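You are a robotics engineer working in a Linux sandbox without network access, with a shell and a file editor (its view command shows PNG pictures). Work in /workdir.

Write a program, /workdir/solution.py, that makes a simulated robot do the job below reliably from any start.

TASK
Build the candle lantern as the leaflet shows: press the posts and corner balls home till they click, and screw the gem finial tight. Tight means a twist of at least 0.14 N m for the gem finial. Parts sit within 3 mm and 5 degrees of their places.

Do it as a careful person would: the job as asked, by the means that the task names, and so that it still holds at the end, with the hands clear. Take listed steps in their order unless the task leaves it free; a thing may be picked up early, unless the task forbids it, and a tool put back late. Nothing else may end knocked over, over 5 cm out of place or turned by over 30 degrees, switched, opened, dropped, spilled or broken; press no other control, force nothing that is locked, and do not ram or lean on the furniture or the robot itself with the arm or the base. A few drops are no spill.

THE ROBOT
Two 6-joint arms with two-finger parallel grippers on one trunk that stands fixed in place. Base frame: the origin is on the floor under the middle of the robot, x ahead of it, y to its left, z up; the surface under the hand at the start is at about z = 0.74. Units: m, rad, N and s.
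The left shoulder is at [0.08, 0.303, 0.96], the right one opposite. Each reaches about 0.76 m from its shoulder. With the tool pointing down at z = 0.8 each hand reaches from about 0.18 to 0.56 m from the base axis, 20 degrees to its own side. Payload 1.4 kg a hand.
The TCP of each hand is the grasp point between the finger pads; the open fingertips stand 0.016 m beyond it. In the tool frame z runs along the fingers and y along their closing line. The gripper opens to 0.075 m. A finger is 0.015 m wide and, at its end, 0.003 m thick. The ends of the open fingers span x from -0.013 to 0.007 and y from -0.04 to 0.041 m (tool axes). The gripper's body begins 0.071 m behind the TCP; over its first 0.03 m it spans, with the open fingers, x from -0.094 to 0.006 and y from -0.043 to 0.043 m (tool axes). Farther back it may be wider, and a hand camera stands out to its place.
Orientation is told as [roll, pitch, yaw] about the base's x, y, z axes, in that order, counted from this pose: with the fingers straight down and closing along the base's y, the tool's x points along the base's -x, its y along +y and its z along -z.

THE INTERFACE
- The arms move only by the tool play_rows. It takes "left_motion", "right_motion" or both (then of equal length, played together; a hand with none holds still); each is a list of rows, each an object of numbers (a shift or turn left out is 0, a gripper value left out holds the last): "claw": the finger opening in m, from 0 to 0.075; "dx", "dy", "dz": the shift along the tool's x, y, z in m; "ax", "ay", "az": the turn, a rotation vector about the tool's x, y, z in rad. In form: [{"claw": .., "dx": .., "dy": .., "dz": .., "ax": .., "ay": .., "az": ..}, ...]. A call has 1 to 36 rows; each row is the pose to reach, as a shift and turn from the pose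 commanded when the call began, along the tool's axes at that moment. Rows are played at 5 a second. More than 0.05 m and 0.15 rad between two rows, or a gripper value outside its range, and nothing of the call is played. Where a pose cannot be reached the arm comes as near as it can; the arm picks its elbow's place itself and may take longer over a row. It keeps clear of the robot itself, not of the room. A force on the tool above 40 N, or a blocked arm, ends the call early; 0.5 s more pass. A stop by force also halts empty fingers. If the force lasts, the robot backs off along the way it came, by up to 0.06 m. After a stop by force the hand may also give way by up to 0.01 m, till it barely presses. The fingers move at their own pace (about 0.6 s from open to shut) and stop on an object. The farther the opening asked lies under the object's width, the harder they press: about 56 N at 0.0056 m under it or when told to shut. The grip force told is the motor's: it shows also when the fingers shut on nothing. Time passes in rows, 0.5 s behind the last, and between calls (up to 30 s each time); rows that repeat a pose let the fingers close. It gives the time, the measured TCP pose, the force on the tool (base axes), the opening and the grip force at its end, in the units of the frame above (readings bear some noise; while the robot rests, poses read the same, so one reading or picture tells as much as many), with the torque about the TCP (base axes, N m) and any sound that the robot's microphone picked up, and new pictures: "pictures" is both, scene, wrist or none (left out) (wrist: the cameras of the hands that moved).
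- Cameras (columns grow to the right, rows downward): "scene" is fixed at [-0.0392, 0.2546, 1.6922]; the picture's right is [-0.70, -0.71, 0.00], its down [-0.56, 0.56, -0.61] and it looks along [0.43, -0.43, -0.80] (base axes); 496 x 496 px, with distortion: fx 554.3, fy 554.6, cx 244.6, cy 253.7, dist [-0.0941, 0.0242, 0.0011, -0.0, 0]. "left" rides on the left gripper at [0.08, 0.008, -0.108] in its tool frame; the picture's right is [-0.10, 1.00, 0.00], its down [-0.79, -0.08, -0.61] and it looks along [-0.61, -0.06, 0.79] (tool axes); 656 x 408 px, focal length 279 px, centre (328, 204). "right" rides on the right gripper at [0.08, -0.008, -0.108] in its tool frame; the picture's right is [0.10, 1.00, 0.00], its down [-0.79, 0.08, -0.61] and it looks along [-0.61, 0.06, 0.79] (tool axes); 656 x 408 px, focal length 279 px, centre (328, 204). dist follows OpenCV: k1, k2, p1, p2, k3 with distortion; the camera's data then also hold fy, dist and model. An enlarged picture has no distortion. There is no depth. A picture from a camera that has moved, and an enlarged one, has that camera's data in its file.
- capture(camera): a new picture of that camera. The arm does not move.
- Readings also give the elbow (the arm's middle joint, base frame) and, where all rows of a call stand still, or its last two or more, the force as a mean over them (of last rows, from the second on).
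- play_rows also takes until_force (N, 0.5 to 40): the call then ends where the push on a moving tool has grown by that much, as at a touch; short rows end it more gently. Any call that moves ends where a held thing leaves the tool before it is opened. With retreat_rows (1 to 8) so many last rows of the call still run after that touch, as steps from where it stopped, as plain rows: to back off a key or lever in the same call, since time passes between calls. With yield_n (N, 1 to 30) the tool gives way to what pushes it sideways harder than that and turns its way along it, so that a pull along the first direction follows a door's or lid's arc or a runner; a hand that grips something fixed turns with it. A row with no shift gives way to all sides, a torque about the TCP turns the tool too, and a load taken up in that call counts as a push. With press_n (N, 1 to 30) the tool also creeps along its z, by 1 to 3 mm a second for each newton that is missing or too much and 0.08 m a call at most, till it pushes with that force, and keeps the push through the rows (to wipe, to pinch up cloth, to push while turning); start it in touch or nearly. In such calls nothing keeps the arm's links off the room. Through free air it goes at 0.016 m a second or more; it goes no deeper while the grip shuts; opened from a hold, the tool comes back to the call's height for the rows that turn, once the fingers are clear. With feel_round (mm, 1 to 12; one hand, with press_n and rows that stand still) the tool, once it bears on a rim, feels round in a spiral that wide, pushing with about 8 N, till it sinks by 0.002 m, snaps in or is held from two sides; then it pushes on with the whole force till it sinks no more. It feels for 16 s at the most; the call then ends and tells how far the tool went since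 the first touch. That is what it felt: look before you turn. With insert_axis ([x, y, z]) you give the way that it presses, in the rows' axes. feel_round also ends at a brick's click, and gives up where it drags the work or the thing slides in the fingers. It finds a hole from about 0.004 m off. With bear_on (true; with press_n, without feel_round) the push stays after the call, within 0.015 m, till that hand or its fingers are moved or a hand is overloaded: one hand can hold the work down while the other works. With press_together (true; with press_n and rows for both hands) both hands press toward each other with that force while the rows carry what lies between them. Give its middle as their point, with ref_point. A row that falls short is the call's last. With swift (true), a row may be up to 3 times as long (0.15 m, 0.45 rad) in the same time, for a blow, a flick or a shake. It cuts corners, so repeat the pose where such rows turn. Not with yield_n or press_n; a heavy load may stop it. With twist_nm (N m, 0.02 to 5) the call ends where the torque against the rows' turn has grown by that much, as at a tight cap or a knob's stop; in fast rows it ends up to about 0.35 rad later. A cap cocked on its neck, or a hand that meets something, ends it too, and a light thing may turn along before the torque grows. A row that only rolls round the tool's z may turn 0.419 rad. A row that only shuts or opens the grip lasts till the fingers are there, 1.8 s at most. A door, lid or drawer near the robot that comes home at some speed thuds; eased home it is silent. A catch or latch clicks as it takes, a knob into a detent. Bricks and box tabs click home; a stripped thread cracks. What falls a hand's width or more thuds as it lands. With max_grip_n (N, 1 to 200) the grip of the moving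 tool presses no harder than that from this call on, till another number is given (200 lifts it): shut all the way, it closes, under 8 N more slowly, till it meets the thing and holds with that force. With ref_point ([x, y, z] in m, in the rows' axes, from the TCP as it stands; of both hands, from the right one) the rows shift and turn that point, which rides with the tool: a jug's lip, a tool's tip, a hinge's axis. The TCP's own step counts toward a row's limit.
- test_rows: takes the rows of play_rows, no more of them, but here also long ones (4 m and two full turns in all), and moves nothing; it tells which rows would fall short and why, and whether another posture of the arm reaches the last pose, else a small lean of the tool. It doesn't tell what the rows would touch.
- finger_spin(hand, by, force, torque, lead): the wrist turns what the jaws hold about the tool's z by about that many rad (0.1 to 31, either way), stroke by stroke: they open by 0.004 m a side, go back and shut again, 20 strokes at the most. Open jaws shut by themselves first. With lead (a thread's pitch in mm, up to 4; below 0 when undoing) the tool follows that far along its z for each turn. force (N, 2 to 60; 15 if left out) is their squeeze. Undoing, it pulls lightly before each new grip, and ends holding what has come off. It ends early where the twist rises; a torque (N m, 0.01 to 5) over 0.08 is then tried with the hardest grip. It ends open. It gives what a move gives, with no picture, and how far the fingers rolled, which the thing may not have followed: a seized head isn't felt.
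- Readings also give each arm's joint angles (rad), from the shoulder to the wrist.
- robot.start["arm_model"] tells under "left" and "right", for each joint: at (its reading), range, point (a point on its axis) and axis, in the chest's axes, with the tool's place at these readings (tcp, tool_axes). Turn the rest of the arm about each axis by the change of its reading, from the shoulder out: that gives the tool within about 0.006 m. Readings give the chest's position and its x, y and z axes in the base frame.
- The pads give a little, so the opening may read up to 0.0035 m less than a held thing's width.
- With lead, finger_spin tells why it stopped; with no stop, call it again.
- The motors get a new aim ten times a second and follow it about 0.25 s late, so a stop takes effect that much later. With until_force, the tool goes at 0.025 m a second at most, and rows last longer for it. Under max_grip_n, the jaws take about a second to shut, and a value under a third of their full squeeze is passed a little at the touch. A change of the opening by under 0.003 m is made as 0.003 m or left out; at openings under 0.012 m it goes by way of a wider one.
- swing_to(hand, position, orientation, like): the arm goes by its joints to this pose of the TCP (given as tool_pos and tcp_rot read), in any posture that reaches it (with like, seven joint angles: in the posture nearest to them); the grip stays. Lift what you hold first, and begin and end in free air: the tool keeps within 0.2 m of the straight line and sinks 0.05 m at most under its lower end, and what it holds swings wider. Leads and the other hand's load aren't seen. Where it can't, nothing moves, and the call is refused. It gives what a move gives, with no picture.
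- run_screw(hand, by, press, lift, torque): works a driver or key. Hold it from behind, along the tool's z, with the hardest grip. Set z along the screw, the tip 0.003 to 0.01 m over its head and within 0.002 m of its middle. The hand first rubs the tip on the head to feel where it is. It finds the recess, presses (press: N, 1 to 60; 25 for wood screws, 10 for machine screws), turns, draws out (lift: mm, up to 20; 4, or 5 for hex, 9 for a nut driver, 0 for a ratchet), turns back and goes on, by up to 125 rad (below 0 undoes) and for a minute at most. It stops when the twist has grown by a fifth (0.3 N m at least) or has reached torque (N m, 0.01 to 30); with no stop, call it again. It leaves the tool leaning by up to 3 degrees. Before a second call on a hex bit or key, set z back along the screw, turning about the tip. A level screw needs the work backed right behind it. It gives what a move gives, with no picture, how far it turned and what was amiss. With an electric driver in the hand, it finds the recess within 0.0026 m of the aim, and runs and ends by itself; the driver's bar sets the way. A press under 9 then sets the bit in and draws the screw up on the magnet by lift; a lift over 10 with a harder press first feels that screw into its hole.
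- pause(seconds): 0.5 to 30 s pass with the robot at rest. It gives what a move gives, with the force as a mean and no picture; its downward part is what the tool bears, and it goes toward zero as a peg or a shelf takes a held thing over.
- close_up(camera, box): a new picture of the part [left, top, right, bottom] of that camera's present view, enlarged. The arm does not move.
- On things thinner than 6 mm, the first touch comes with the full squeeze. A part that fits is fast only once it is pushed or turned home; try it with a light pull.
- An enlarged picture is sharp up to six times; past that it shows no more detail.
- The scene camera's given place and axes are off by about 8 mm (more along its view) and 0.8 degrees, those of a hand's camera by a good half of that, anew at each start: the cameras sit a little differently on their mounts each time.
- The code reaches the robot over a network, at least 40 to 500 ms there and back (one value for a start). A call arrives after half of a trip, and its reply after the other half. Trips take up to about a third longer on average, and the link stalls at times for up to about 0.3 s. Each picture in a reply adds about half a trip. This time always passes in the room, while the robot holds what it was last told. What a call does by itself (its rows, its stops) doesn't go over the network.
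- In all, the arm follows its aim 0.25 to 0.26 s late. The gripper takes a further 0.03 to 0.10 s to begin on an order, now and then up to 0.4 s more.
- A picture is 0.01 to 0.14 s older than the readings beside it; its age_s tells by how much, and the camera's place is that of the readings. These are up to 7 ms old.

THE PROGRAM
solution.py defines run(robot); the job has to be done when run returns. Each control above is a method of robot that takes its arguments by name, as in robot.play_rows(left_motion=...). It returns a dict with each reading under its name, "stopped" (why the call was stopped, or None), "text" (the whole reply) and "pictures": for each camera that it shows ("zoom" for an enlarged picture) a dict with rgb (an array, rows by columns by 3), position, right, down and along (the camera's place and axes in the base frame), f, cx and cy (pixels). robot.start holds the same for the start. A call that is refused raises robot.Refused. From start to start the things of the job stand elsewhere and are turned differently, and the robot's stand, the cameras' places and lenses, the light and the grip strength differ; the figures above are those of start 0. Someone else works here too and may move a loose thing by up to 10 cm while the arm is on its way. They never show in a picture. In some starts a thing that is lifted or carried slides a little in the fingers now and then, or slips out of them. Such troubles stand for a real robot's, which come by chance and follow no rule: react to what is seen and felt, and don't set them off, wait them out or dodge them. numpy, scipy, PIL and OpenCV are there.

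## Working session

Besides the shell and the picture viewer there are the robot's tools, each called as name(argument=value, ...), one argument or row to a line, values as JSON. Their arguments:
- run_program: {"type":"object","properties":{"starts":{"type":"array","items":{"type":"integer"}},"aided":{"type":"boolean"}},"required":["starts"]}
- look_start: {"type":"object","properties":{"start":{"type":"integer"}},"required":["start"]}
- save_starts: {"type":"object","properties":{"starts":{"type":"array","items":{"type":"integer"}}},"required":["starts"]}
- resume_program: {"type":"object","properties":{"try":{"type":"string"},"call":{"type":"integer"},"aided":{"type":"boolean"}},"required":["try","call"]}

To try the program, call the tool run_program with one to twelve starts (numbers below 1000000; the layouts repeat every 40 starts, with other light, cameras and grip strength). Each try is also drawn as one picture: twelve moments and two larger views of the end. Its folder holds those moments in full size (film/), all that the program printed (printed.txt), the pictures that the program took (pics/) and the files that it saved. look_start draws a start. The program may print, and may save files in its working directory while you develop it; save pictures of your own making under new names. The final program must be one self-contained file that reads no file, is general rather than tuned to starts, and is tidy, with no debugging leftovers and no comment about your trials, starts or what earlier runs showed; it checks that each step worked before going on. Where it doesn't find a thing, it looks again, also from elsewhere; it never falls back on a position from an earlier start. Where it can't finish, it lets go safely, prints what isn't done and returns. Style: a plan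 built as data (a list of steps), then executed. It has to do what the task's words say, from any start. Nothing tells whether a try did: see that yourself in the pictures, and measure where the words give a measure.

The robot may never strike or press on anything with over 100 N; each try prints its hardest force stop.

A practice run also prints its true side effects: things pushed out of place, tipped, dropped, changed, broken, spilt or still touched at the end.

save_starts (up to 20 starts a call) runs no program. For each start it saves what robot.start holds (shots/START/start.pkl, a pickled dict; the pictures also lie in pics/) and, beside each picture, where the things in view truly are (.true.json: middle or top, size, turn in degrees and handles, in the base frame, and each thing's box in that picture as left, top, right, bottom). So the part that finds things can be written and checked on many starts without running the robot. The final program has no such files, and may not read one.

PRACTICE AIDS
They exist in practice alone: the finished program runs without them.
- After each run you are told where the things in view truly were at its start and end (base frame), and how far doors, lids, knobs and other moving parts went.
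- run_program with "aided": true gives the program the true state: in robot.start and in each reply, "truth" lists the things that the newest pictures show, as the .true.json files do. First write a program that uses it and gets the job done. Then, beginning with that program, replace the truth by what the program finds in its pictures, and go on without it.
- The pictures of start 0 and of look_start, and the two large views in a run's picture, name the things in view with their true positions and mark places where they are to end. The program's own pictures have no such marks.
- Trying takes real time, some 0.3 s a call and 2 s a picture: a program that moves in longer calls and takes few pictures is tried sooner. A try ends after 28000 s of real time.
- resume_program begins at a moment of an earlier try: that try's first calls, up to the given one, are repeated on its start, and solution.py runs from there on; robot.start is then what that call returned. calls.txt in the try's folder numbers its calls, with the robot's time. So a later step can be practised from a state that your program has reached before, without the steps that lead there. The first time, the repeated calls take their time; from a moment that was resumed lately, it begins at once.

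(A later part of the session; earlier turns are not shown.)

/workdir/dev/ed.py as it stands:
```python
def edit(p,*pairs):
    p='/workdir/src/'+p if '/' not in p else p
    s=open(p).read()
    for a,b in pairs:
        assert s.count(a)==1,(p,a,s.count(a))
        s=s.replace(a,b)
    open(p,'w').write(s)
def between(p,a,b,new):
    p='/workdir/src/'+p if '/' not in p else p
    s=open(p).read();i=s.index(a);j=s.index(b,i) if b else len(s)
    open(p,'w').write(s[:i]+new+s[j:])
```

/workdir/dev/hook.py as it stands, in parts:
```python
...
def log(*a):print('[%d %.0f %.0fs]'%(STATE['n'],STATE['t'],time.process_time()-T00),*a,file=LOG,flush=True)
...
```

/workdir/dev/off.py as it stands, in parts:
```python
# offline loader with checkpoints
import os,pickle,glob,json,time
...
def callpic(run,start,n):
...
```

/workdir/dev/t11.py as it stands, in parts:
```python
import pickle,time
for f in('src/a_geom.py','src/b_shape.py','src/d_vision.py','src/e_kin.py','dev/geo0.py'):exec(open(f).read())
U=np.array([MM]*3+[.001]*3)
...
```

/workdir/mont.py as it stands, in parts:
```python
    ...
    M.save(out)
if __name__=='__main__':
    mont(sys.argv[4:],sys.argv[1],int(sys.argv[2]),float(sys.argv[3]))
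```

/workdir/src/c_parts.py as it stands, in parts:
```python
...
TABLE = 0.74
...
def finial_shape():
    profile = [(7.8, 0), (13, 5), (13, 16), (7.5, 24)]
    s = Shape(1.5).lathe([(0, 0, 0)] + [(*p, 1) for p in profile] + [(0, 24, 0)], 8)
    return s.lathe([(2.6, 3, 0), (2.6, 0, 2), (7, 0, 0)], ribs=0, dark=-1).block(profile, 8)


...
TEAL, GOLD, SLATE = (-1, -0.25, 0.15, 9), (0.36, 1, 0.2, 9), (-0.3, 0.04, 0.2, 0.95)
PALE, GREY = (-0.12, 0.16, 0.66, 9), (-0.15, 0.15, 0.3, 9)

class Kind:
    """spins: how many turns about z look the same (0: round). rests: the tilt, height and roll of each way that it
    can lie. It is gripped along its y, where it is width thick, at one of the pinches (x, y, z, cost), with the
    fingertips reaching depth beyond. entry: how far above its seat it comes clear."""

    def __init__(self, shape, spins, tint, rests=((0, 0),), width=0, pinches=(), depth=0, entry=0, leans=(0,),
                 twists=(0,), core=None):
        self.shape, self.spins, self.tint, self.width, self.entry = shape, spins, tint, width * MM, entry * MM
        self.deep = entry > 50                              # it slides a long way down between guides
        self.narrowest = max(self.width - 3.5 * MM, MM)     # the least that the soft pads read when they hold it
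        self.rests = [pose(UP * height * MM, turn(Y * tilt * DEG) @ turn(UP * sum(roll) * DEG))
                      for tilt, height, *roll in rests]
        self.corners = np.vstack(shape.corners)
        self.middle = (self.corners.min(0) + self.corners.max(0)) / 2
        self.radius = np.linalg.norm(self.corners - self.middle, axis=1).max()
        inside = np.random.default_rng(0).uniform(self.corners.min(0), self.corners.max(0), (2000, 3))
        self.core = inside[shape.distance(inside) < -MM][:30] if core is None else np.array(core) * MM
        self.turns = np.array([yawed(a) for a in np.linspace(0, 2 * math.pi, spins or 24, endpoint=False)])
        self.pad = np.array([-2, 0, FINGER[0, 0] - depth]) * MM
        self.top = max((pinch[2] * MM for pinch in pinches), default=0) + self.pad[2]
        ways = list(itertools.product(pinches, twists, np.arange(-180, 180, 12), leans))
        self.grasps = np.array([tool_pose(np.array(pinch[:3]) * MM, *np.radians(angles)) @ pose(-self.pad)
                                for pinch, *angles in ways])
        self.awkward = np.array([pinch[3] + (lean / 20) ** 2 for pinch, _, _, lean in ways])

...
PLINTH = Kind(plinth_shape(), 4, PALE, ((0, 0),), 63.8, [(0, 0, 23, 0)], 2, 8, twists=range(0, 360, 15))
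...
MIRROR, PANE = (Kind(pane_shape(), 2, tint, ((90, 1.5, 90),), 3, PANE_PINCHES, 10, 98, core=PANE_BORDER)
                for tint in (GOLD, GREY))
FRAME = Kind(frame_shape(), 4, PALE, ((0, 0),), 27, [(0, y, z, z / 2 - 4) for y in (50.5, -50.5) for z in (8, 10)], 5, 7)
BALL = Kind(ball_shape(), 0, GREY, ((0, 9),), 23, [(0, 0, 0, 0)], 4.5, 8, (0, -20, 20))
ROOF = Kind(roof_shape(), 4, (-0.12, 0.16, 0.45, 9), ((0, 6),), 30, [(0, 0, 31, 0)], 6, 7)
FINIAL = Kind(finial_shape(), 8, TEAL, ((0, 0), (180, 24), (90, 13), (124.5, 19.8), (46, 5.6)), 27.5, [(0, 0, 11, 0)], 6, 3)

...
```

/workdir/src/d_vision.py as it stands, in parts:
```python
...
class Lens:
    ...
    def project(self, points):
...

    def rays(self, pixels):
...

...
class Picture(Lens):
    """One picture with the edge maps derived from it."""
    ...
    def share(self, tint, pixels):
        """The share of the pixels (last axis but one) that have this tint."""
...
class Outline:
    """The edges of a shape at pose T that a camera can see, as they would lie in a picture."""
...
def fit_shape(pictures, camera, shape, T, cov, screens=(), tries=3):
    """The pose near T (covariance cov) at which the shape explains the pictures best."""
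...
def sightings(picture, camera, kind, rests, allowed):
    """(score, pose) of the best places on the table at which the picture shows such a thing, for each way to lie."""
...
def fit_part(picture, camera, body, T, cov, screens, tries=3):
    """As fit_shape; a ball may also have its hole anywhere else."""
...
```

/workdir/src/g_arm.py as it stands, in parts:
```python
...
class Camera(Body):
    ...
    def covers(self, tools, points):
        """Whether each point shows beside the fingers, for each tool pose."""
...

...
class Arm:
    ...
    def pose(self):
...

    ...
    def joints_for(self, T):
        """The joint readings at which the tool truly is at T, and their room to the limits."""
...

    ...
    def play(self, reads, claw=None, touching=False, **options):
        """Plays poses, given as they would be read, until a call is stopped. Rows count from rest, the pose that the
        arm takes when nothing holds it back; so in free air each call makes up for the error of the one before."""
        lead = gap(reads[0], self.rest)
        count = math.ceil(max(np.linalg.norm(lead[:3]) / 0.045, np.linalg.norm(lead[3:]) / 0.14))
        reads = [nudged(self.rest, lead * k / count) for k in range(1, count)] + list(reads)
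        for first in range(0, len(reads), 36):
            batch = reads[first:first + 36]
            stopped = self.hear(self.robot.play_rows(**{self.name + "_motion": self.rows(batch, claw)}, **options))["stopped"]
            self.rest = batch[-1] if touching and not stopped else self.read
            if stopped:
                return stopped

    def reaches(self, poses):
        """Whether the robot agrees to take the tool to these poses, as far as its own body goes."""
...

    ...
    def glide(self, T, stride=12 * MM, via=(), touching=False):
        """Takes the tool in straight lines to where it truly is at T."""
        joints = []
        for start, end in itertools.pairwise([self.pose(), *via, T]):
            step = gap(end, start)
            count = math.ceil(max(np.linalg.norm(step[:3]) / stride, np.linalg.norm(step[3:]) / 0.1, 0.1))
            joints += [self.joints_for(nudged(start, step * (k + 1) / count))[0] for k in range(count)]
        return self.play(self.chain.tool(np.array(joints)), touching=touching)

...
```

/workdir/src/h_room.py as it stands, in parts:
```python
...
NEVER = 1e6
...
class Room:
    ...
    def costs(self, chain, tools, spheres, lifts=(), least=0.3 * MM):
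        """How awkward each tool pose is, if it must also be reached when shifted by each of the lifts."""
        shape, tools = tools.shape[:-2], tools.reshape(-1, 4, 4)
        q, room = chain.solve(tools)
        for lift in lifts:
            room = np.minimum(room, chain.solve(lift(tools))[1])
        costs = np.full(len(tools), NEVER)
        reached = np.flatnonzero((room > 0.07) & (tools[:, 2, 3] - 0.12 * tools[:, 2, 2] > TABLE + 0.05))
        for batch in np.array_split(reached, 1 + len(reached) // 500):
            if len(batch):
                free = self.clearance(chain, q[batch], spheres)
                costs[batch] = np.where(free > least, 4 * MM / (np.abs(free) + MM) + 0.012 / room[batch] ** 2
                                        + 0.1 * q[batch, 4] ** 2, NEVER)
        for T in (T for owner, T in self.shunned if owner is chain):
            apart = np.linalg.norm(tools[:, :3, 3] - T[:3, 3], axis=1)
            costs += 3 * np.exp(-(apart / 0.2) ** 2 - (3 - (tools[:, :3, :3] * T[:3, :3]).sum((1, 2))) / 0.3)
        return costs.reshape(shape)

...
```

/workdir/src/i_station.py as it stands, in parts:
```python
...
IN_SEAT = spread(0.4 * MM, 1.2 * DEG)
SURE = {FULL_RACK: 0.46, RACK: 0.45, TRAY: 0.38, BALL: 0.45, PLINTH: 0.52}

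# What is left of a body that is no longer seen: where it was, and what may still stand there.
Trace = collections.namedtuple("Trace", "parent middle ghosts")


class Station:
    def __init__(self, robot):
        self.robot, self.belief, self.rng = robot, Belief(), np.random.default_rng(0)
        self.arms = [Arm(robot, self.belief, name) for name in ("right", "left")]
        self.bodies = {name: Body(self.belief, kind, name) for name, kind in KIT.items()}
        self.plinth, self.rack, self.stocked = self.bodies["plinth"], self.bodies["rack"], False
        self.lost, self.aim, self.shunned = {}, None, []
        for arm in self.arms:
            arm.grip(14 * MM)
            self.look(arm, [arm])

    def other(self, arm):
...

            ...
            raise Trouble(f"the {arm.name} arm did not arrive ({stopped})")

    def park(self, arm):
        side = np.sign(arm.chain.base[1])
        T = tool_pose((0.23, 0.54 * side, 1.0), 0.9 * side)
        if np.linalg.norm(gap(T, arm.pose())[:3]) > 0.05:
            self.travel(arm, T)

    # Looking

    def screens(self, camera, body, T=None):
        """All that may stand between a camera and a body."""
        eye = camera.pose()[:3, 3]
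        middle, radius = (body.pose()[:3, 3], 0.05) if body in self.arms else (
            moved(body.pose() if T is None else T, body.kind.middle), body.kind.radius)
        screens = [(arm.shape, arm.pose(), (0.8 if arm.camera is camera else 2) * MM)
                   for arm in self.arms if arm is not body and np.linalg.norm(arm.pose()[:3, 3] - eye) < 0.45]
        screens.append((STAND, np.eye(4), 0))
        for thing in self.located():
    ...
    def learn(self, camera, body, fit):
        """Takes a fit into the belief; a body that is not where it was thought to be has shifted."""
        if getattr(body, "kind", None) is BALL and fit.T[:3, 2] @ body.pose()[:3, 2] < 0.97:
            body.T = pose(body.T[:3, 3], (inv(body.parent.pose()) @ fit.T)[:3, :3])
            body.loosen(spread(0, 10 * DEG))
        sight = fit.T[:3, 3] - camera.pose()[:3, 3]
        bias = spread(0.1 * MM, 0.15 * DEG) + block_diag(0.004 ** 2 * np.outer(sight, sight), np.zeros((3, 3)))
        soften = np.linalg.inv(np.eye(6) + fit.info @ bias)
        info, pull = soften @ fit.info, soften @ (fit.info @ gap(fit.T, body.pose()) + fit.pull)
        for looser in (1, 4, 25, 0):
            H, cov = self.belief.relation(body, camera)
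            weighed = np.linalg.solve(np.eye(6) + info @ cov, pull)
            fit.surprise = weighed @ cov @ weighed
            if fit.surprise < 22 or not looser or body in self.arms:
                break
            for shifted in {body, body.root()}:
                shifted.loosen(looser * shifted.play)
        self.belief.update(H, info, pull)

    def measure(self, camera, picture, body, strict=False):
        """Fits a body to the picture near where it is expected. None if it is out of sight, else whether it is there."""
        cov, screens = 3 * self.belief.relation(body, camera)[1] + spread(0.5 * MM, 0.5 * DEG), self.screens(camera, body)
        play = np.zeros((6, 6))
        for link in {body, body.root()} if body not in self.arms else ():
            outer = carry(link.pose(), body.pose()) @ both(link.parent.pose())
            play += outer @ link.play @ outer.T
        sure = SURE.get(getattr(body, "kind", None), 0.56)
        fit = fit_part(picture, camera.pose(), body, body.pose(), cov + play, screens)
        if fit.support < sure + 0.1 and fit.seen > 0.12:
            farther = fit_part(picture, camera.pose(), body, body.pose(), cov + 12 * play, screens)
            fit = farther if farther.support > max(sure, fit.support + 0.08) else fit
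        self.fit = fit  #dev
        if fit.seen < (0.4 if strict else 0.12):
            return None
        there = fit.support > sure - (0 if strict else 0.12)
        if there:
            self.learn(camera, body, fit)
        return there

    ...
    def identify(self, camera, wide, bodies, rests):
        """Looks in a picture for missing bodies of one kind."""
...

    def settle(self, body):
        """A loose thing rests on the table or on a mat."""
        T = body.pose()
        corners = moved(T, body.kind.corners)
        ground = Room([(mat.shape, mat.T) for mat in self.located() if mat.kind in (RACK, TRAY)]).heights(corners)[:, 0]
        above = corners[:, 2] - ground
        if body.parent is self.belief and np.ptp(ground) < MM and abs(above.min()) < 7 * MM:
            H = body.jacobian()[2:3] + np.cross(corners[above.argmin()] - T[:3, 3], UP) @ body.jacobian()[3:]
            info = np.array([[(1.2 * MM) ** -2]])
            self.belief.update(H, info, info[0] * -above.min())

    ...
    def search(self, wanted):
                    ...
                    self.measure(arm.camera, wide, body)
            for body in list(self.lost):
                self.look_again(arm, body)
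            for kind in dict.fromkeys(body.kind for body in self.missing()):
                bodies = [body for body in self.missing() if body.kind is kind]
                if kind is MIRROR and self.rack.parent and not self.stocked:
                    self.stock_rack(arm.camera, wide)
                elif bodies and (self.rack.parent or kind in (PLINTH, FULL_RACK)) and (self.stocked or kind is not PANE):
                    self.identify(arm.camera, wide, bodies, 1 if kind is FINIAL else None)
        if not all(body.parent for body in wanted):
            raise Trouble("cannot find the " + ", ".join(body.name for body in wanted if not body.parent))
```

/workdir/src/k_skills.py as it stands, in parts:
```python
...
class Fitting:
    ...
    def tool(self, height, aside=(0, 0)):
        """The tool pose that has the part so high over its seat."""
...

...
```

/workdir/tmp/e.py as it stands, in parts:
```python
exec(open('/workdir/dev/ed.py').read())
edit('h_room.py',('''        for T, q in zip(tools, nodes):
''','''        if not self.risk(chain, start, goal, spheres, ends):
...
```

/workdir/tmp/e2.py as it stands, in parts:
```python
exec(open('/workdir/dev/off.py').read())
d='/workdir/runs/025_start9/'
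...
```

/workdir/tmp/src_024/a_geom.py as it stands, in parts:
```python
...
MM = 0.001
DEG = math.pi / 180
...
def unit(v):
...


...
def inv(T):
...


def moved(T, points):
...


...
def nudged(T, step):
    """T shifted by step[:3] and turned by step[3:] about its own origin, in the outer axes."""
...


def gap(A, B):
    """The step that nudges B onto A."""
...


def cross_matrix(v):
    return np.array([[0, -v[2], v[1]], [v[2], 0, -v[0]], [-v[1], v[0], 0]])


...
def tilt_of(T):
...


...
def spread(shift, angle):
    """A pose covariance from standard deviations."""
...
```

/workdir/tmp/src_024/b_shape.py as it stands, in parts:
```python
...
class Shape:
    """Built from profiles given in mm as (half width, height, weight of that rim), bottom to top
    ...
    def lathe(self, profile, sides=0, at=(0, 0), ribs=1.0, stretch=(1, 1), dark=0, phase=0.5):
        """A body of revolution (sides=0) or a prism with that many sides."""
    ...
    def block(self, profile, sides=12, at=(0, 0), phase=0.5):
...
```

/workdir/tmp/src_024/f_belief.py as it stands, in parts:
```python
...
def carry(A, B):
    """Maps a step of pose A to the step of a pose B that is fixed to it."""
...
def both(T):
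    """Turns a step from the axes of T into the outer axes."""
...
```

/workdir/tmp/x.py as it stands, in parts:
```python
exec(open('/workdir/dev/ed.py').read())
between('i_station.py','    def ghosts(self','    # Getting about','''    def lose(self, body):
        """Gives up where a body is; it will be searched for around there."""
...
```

View /workdir/tmp/a.png

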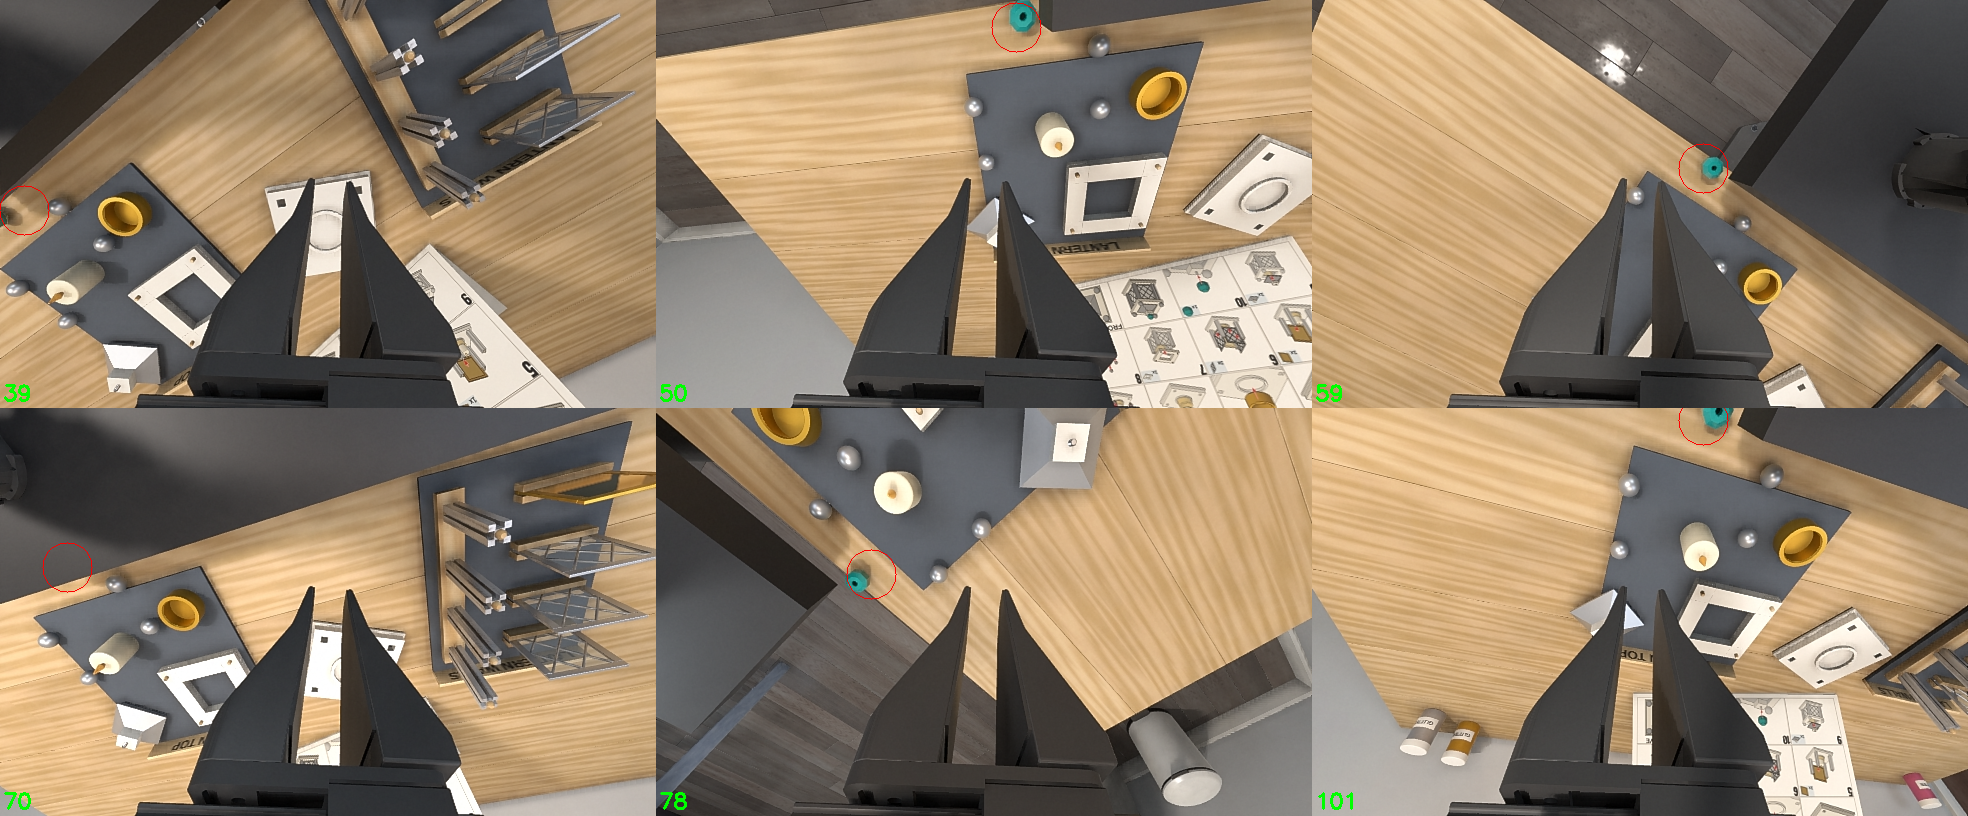

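```bash
cd /workdir; cat > tmp/e3.py <<'E'
exec(open('/workdir/dev/off.py').read())
def draw(j,C,shape,T,tag,crop=None):
    p=Picture(j);im=np.ascontiguousarray(j['rgb'][:,:,::-1]);o=Outline(p,C,shape,T,(),1500)
    c=np.int32(p.project(moved(inv(C)@T,FINIAL.middle)));k=3
    im=cv2.resize(im,None,fx=k,fy=k,interpolation=cv2.INTER_CUBIC)
    if tag:
        for u in o.pixels:cv2.circle(im,tuple(np.int32((u+.5)*k*16)),12,(0,0,255),-1,cv2.LINE_AA,4)
    im=cv2.getRectSubPix(im,(420,420),tuple(map(float,(c+.5)*k)));cv2.putText(im,tag,(3,410),0,.6,(0,255,0),2);return im
if __name__=='__main__':
  rows=[]
  for n in(51,60,79):
    j=callpic(25,9,n);p=Picture(j);C=p.read_pose
    m=p.rays([p.width/2,p.height/2])@C[:3,:3].T;mid=C[:3,3]+m*(0.752-C[2,3])/m[2]
    near=sightings(p,C,FINIAL,FINIAL.rests,lambda s:np.linalg.norm(s-mid,axis=1)<0.03)
    cov=spread(2.3*MM,(10*DEG,10*DEG,6*DEG));sight=mid-C[:3,3];cov[:3,:3]+=np.outer(sight,sight)*.03**2
    fits=[(fit_shape([p],C,FINIAL.shape,T,cov,(),2),T,s) for s,T in near[:10]]
    for f,T,s in fits[:6]:print(n,'%.2f tilt %.0f/%.0f sup %.2f len %.0f ev %.1f'%(s,tilt_of(T)/DEG,tilt_of(f.T)/DEG,f.support,f.length,f.evidence))
    up=max((f for f,T,s in fits if tilt_of(T)<.1),key=lambda f:f.evidence);dn=max((f for f,T,s in fits if tilt_of(T)>3),key=lambda f:f.evidence)
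    rows.append(np.hstack([draw(j,C,FINIAL.shape,up.T,''),draw(j,C,FINIAL.shape,up.T,'up %.2f'%up.support),draw(j,C,FINIAL.shape,dn.T,'dn %.2f'%dn.support)]))
  cv2.imwrite('a.png',np.vstack(rows))
E
python tmp/e3.py
```

```text
51 0.62 tilt 180/178 sup 0.42 len 170 ev 3.2
51 0.54 tilt 0/2 sup 0.52 len 150 ev 16.4
51 0.46 tilt 46/34 sup 0.24 len 159 ev -29.0
51 0.42 tilt 90/103 sup 0.20 len 207 ev -43.9
51 0.38 tilt 124/123 sup 0.18 len 184 ev -41.9
51 0.25 tilt 46/48 sup 0.13 len 101 ev -27.4
60 0.60 tilt 180/177 sup 0.42 len 201 ev 2.6
60 0.57 tilt 0/2 sup 0.56 len 196 ev 29.2
60 0.51 tilt 90/92 sup 0.28 len 171 ev -23.5
60 0.50 tilt 46/44 sup 0.30 len 182 ev -18.8
60 0.45 tilt 124/125 sup 0.22 len 224 ev -42.1
60 0.24 tilt 90/106 sup 0.22 len 204 ev -54.9
79 0.62 tilt 180/177 sup 0.51 len 198 ev 19.5
79 0.55 tilt 0/4 sup 0.56 len 178 ev 25.5
79 0.51 tilt 90/90 sup 0.27 len 179 ev -24.8
79 0.45 tilt 46/37 sup 0.18 len 169 ev -40.1
79 0.43 tilt 124/122 sup 0.20 len 207 ev -42.7
79 0.27 tilt 90/88 sup 0.17 len 169 ev -44.0
```

View /workdir/tmp/a.png

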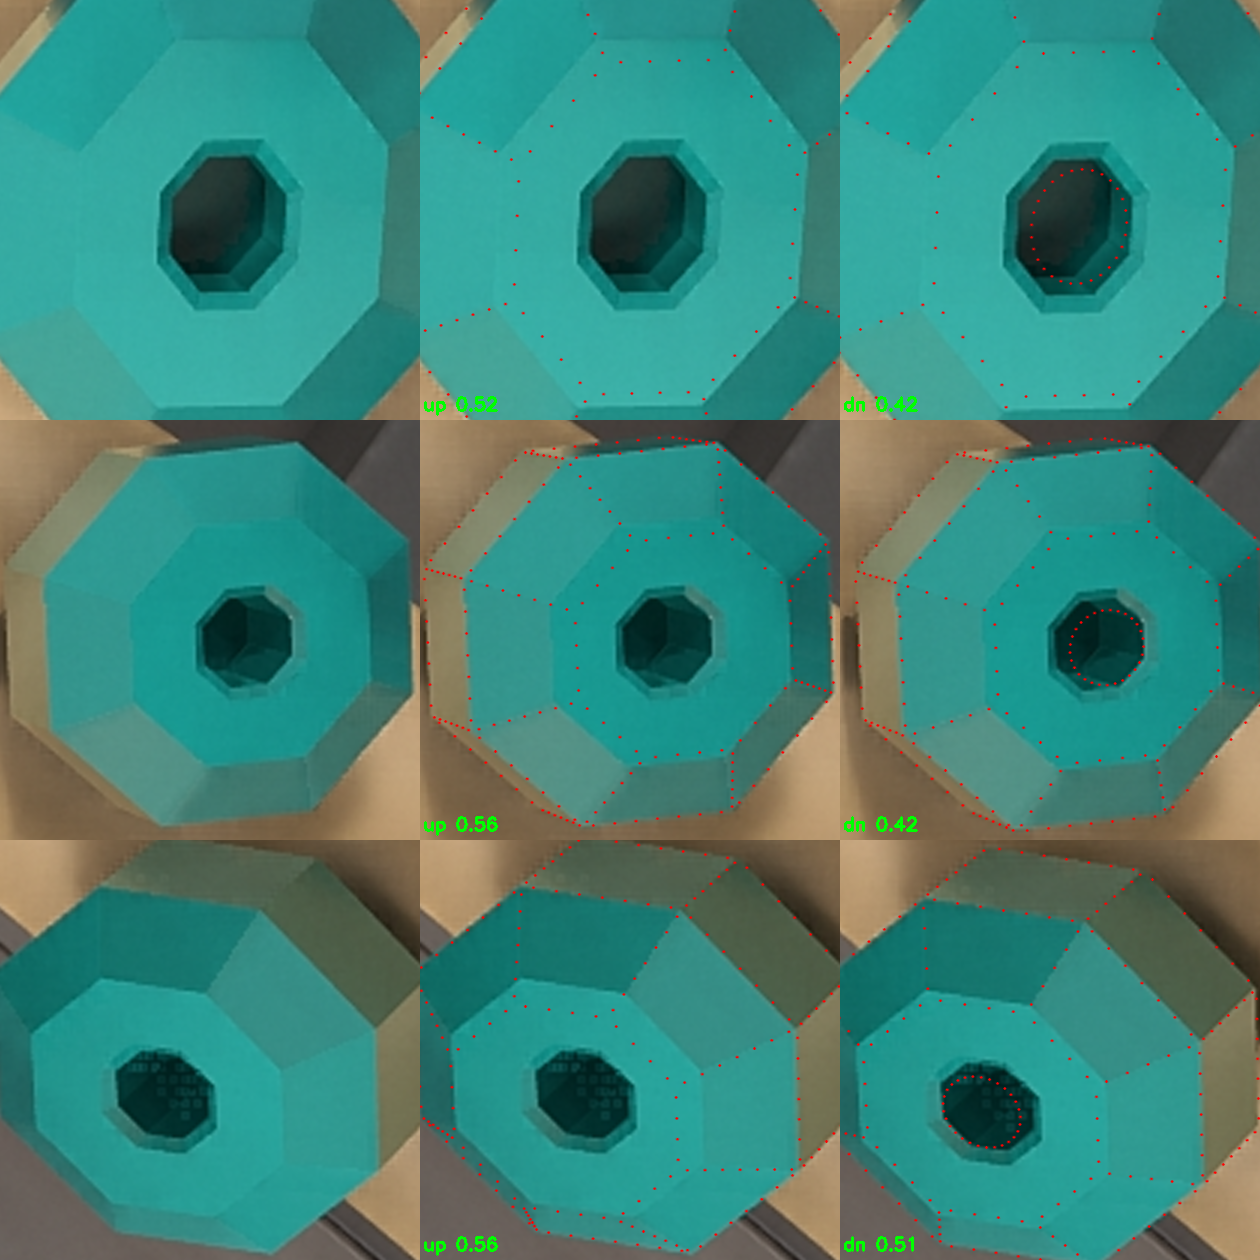

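```bash
cd /workdir; cat > tmp/e4.py <<'E'
__name__='x';exec(open('/workdir/tmp/e3.py').read())
def shape(r0,z1,z2,rt,h,rh,ro,zc):
    profile=[(r0,0),(13,z1),(13,z2),(rt,h)]
    s=Shape(1.5).lathe([(ro,0,0)]+[(*p,1) for p in profile]+[(0,h,0)],8)
    return s.lathe([(rh,zc+3,0),(rh,zc,1.5),(ro,0,0)],8,ribs=0,dark=-1).lathe([(rh,zc,0),(ro,0,.5),(7,0,0)],8,ribs=0).block(profile,8) if 0 else s.lathe([(rh,3,0),(rh,0.2,1.5),(7,0.2,0)],8,ribs=0,dark=-1).lathe([(rh,zc,0),(ro,0,.7),(7,0,0)],8,ribs=0).block(profile,8)
views=[]
for n in(51,60,79,116,139):
    j=callpic(25,9,n);p=Picture(j);C=p.read_pose
    m=p.rays([p.width/2,p.height/2])@C[:3,:3].T;mid=C[:3,3]+m*(0.752-C[2,3])/m[2]
    near=sightings(p,C,FINIAL,FINIAL.rests[1:2],lambda s:np.linalg.norm(s-mid,axis=1)<0.03)
    views.append([j,p,C,near[0][1]])
for run,s in((25,0),(25,2),(25,4),(25,6),(25,19),(25,14)):
    n=[int(l[1:].split()[0]) for l in open('/workdir/runs/%03d_start%d/log.txt'%(run,s)) if 'examine finial' in l][-1]
    j=callpic(run,s,n);p=Picture(j);C=p.read_pose
    m=p.rays([p.width/2,p.height/2])@C[:3,:3].T;mid=C[:3,3]+m*(0.76-C[2,3])/m[2]
    views.append([j,p,C,sightings(p,C,FINIAL,FINIAL.rests[:1],lambda s:np.linalg.norm(s-mid,axis=1)<0.03)[0][1]])
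def score(par,keep=False):
    s=shape(*par);tot=[]
    for v in views:
        j,p,C,T=v;sight=T[:3,3]-C[:3,3];cov=spread((2 if keep else .4)*MM,(5 if keep else 2)*DEG);cov[:3,:3]+=np.outer(sight,sight)*.03**2
        f=fit_shape([p],C,s,T,cov,(),3 if keep else 1);tot.append(f.support)
        if keep:v[3]=f.T
    return np.array(tot)
par=np.array([8.5,5.5,16,7.5,24,3.0,3.7,.7]);print(score(par,True))
for it in range(3):
    for k,d in((0,.25),(1,.4),(2,.4),(3,.25),(4,.4),(5,.15),(6,.15)):
        c=[par+np.eye(8)[k]*d*m/(1+it*.5) for m in(0,-2,-1,1,2)];sc=[score(x).mean() for x in c];par=c[int(np.argmax(sc))]
    print(par,score(par,True))
cv2.imwrite('a.png',np.hstack([draw(views[k][0],views[k][2],shape(*par),views[k][3],'x') for k in(1,2,5,6)]))
E
time python tmp/e4.py
```

```text
[0.59 0.58 0.64 0.61 0.57 0.79 0.74 0.76 0.78 0.71 0.63]
[ 8.25  5.1  16.    7.5  24.    3.3   3.7   0.7 ] [0.69 0.67 0.76 0.72 0.63 0.82 0.75 0.77 0.78 0.78 0.69]
[ 8.42  4.83 16.    7.5  24.    3.3   3.7   0.7 ] [0.73 0.69 0.77 0.73 0.64 0.82 0.75 0.76 0.78 0.78 0.69]
[ 8.42  5.03 16.    7.5  24.2   3.38  3.78  0.7 ] [0.73 0.69 0.79 0.74 0.66 0.81 0.75 0.79 0.78 0.78 0.71]
real	0m33.433s
user	1m0.750s
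sys	0m1.527s
```

View /workdir/tmp/a.png

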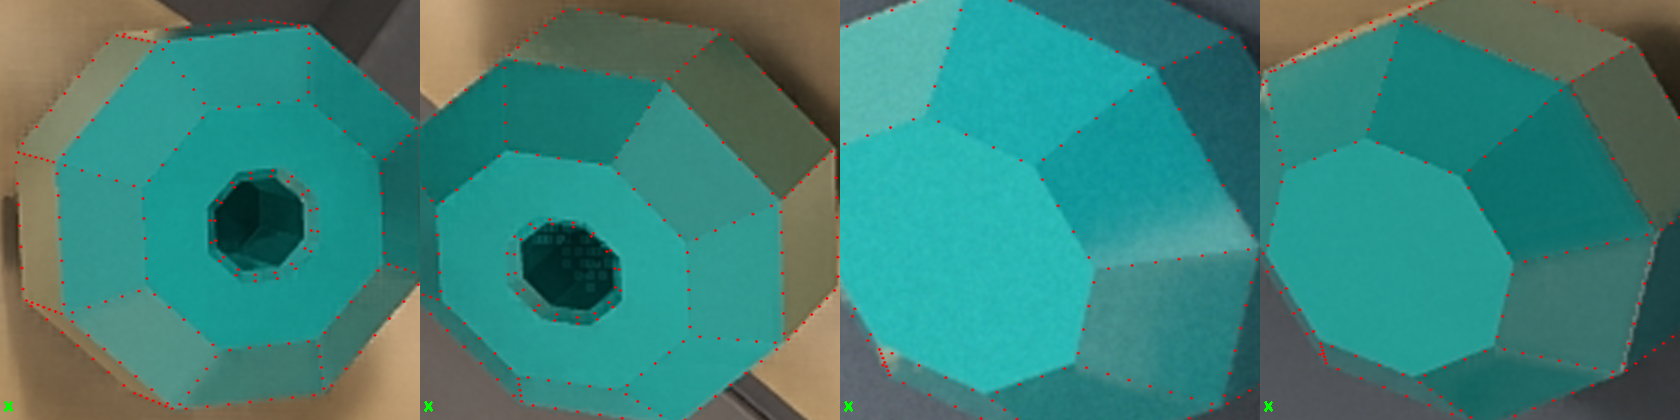

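```bash
cd /workdir; cp -r src tmp/src_025; cat dev/ed.py; cat > tmp/p26.py <<'E'
exec(open('/workdir/dev/ed.py').read())
edit('c_parts.py',
('''    profile = [(7.8, 0), (13, 5), (13, 16), (7.5, 24)]
    s = Shape(1.5).lathe([(0, 0, 0)] + [(*p, 1) for p in profile] + [(0, 24, 0)], 8)
    return s.lathe([(2.6, 3, 0), (2.6, 0, 2), (7, 0, 0)], ribs=0, dark=-1).block(profile, 8)''',
'''    profile = [(8.4, 0), (13, 5), (13, 16), (7.5, 24.1)]
    s = Shape(1.5).lathe([(4, 0, 0)] + [(*p, 1) for p in profile] + [(0, 24.1, 0)], 8)
    return s.lathe([(3.3, 3, 0), (3.3, 0.1, 1.5), (3.8, 0, 0.7), (7, 0, 0)], 8, ribs=0, dark=-1).block(profile, 8)'''),
('''fingertips reaching depth beyond. entry: how far above its seat it comes clear."""''',
 '''fingertips reaching depth beyond. entry: how far above its seat it comes clear. drop: how far above its place it
    may be let go."""'''),
('twists=(0,), core=None):','twists=(0,), core=None, drop=0):'),
('''        self.deep = entry > 50  ''','''        self.drop, self.stands = drop * MM, rests[0][0] == 0
        self.deep = entry > 50  '''),
('4.5, 8, (0, -20, 20))','4.5, 8, (0, -14, 14, -28, 28), drop=2)'),
('(124.5, 19.8), (46, 5.6))','(124.2, 19.8), (47.4, 6.2))'),
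('(lean / 20) ** 2','(lean / 22) ** 2'))
edit('g_arm.py',
('''        lead = gap(reads[0], self.rest)
        count = math.ceil(max(np.linalg.norm(lead[:3]) / 0.045, np.linalg.norm(lead[3:]) / 0.14))
        reads = [nudged(self.rest, lead * k / count) for k in range(1, count)] + list(reads)
''','''        reads = [T for start, end in itertools.pairwise([self.rest, *reads]) for T in between(start, end, 0.045, 0.14)]
'''),
('''        joints = []
        for start, end in itertools.pairwise([self.pose(), *via, T]):
            step = gap(end, start)
            count = math.ceil(max(np.linalg.norm(step[:3]) / stride, np.linalg.norm(step[3:]) / 0.1, 0.1))
            joints += [self.joints_for(nudged(start, step * (k + 1) / count))[0] for k in range(count)]
        return self.play(self.chain.tool(np.array(joints)), touching=touching)''',
'''        way = [on for start, end in itertools.pairwise([self.pose(), *via, T]) for on in between(start, end, stride, 0.1)]
        return self.play(self.chain.tool(np.array([self.joints_for(on)[0] for on in way])), touching=touching)'''))
edit('a_geom.py',
('''def cross_matrix(v):''','''def between(start, end, stride, angle):
    """Poses that lead from start to end in even steps of at most this length and angle."""
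    step = gap(end, start)
    count = math.ceil(max(np.linalg.norm(step[:3]) / stride, np.linalg.norm(step[3:]) / angle, 0.1))
    return [nudged(start, step * (k + 1) / count) for k in range(count)]


def likeness(tools, T):
    """Near 1 for the poses that are much like T, falling to 0."""
    apart = np.linalg.norm(tools[..., :3, 3] - T[:3, 3], axis=-1)
    return np.exp(-(apart / 0.2) ** 2 - (3 - (tools[..., :3, :3] * T[:3, :3]).sum((-1, -2))) / 0.3)


def cross_matrix(v):'''))
edit('h_room.py',
('''        for T in (T for owner, T in self.shunned if owner is chain):
            apart = np.linalg.norm(tools[:, :3, 3] - T[:3, 3], axis=1)
            costs += 3 * np.exp(-(apart / 0.2) ** 2 - (3 - (tools[:, :3, :3] * T[:3, :3]).sum((1, 2))) / 0.3)
        return costs.reshape(shape)''',
'''        return (costs + sum(3 * likeness(tools, T) for owner, T in self.shunned if owner is chain)).reshape(shape)'''))
edit('i_station.py',
('BALL: 0.45, PLINTH: 0.52}','BALL: 0.45, PLINTH: 0.52, FINIAL: 0.52}'),
('''Trace = collections.namedtuple("Trace", "parent middle ghosts")
''','''Trace = collections.namedtuple("Trace", "parent middle ghosts")
# One way to do a thing: what it costs, the arm, the tool poses that it takes, and what else belongs to it.
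Choice = collections.namedtuple("Choice", "cost arm tools details")
'''),
('''        self.lost, self.aim, self.shunned = {}, None, []
''','''        self.lost, self.aim, self.shunned = {}, None, []
        self.front = math.inf   # the table is known to reach this near to the robot
'''),
('''    # Looking

''','''    def choose(self, choices, tries=30):
        """The cheapest choice that the robot agrees to, if any; a refusal also counts against the choices like it."""
        choices = [choice for choice in choices if choice.cost < NEVER]
        costs, ends = np.array([choice.cost for choice in choices]), np.array([choice.tools[-1] for choice in choices])
        for _ in range(min(tries, len(choices))):
            best = costs.argmin()
            _, arm, tools, _ = choices[best]
            if not self.other(arm).held:
                self.park(self.other(arm))
            if arm.reaches(tools):
                return choices[best]
            costs += 2 * likeness(ends, tools[-1]) * [choice.arm is arm for choice in choices]
            costs[best] = math.inf

    # Looking

'''),
('''        soften = np.linalg.inv(np.eye(6) + fit.info @ bias)''','''        bias += edgewise(camera, body, (2 * MM, 2 * DEG))
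        soften = np.linalg.inv(np.eye(6) + fit.info @ bias)'''),
('''        fit = fit_part(picture, camera.pose(), body, body.pose(), cov + play, screens)
        if fit.support < sure + 0.1 and fit.seen > 0.12:
            farther = fit_part(picture, camera.pose(), body, body.pose(), cov + 12 * play, screens)
''','''        near, far = (np.linalg.inv(np.linalg.inv(cov + more * play) + edgewise(camera, body, (0.5 / MM, 0.6 / DEG)))
                     for more in (1, 12))
        fit = fit_part(picture, camera.pose(), body, body.pose(), near, screens)
        if fit.support < sure + 0.1 and fit.seen > 0.12:
            farther = fit_part(picture, camera.pose(), body, body.pose(), far, screens)
'''),
('''class Station:
''','''def edgewise(camera, body, scales):
    """A pane that is seen edge-on tells little of how it lies in its own plane: the squares of these scales for the
    shifts and the turn in that plane. For all else, nothing."""
    T = body.pose()
    if getattr(body, "kind", None) not in (MIRROR, PANE) or abs(unit(T[:3, 3] - camera.pose()[:3, 3]) @ T[:3, 1]) > 0.25:
        return np.zeros((6, 6))
    axes = carry(T @ pose(body.kind.middle), T) @ both(T) if scales[0] < 1 else (np.linalg.inv(both(T)) @ carry(T, T @ pose(body.kind.middle))).T
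    return axes @ spread(scales[0] * (X + Z), scales[1] * Y) @ axes.T


class Station:
'''),
('''    def settle(self, body):''','''    def find_front(self, arm, picture):
        """Follows the bright table top from the rack towards the robot, as far as this picture shows it."""
        xs = self.rack.T[0, 3] - np.arange(0.14, 0.3, 0.004)
        spots = np.array(list(itertools.product(xs, np.arange(-0.5, 0.4, 0.01), (TABLE,))))
        shown = arm.camera.covers(arm.pose()[None], spots).reshape(len(xs), -1)
        bright = picture.share(TOP, picture.project(moved(inv(arm.camera.pose()), spots))[:, None]).reshape(len(xs), -1)
        top = (bright * shown).sum(1) > np.maximum(7, 0.4 * shown.sum(1))
        self.front = min(self.front, xs[np.argmin(np.r_[top[2:], False]) + 1])

    def settle(self, body):'''),
('''                    self.identify(arm.camera, wide, bodies, 1 if kind is FINIAL else None)
''','''                    self.identify(arm.camera, wide, bodies, 1 if kind is FINIAL else None)
            if self.rack.parent:
                self.find_front(arm, wide)
                log("FRONT", self.front / MM, (self.rack.T[0, 3] - self.front) / MM)
'''))
edit('c_parts.py',('PALE, GREY = (-0.12, 0.16, 0.66, 9), (-0.15, 0.15, 0.3, 9)','PALE, GREY, TOP = (-0.12, 0.16, 0.66, 9), (-0.15, 0.15, 0.3, 9), (0.03, 1, 0.65, 9)'))
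E
python tmp/p26.py
```

```text
def edit(p,*pairs):
    p='/workdir/src/'+p if '/' not in p else p
    s=open(p).read()
    for a,b in pairs:
        assert s.count(a)==1,(p,a,s.count(a))
        s=s.replace(a,b)
    open(p,'w').write(s)
def between(p,a,b,new):
    p='/workdir/src/'+p if '/' not in p else p
    s=open(p).read();i=s.index(a);j=s.index(b,i) if b else len(s)
    open(p,'w').write(s[:i]+new+s[j:])
```

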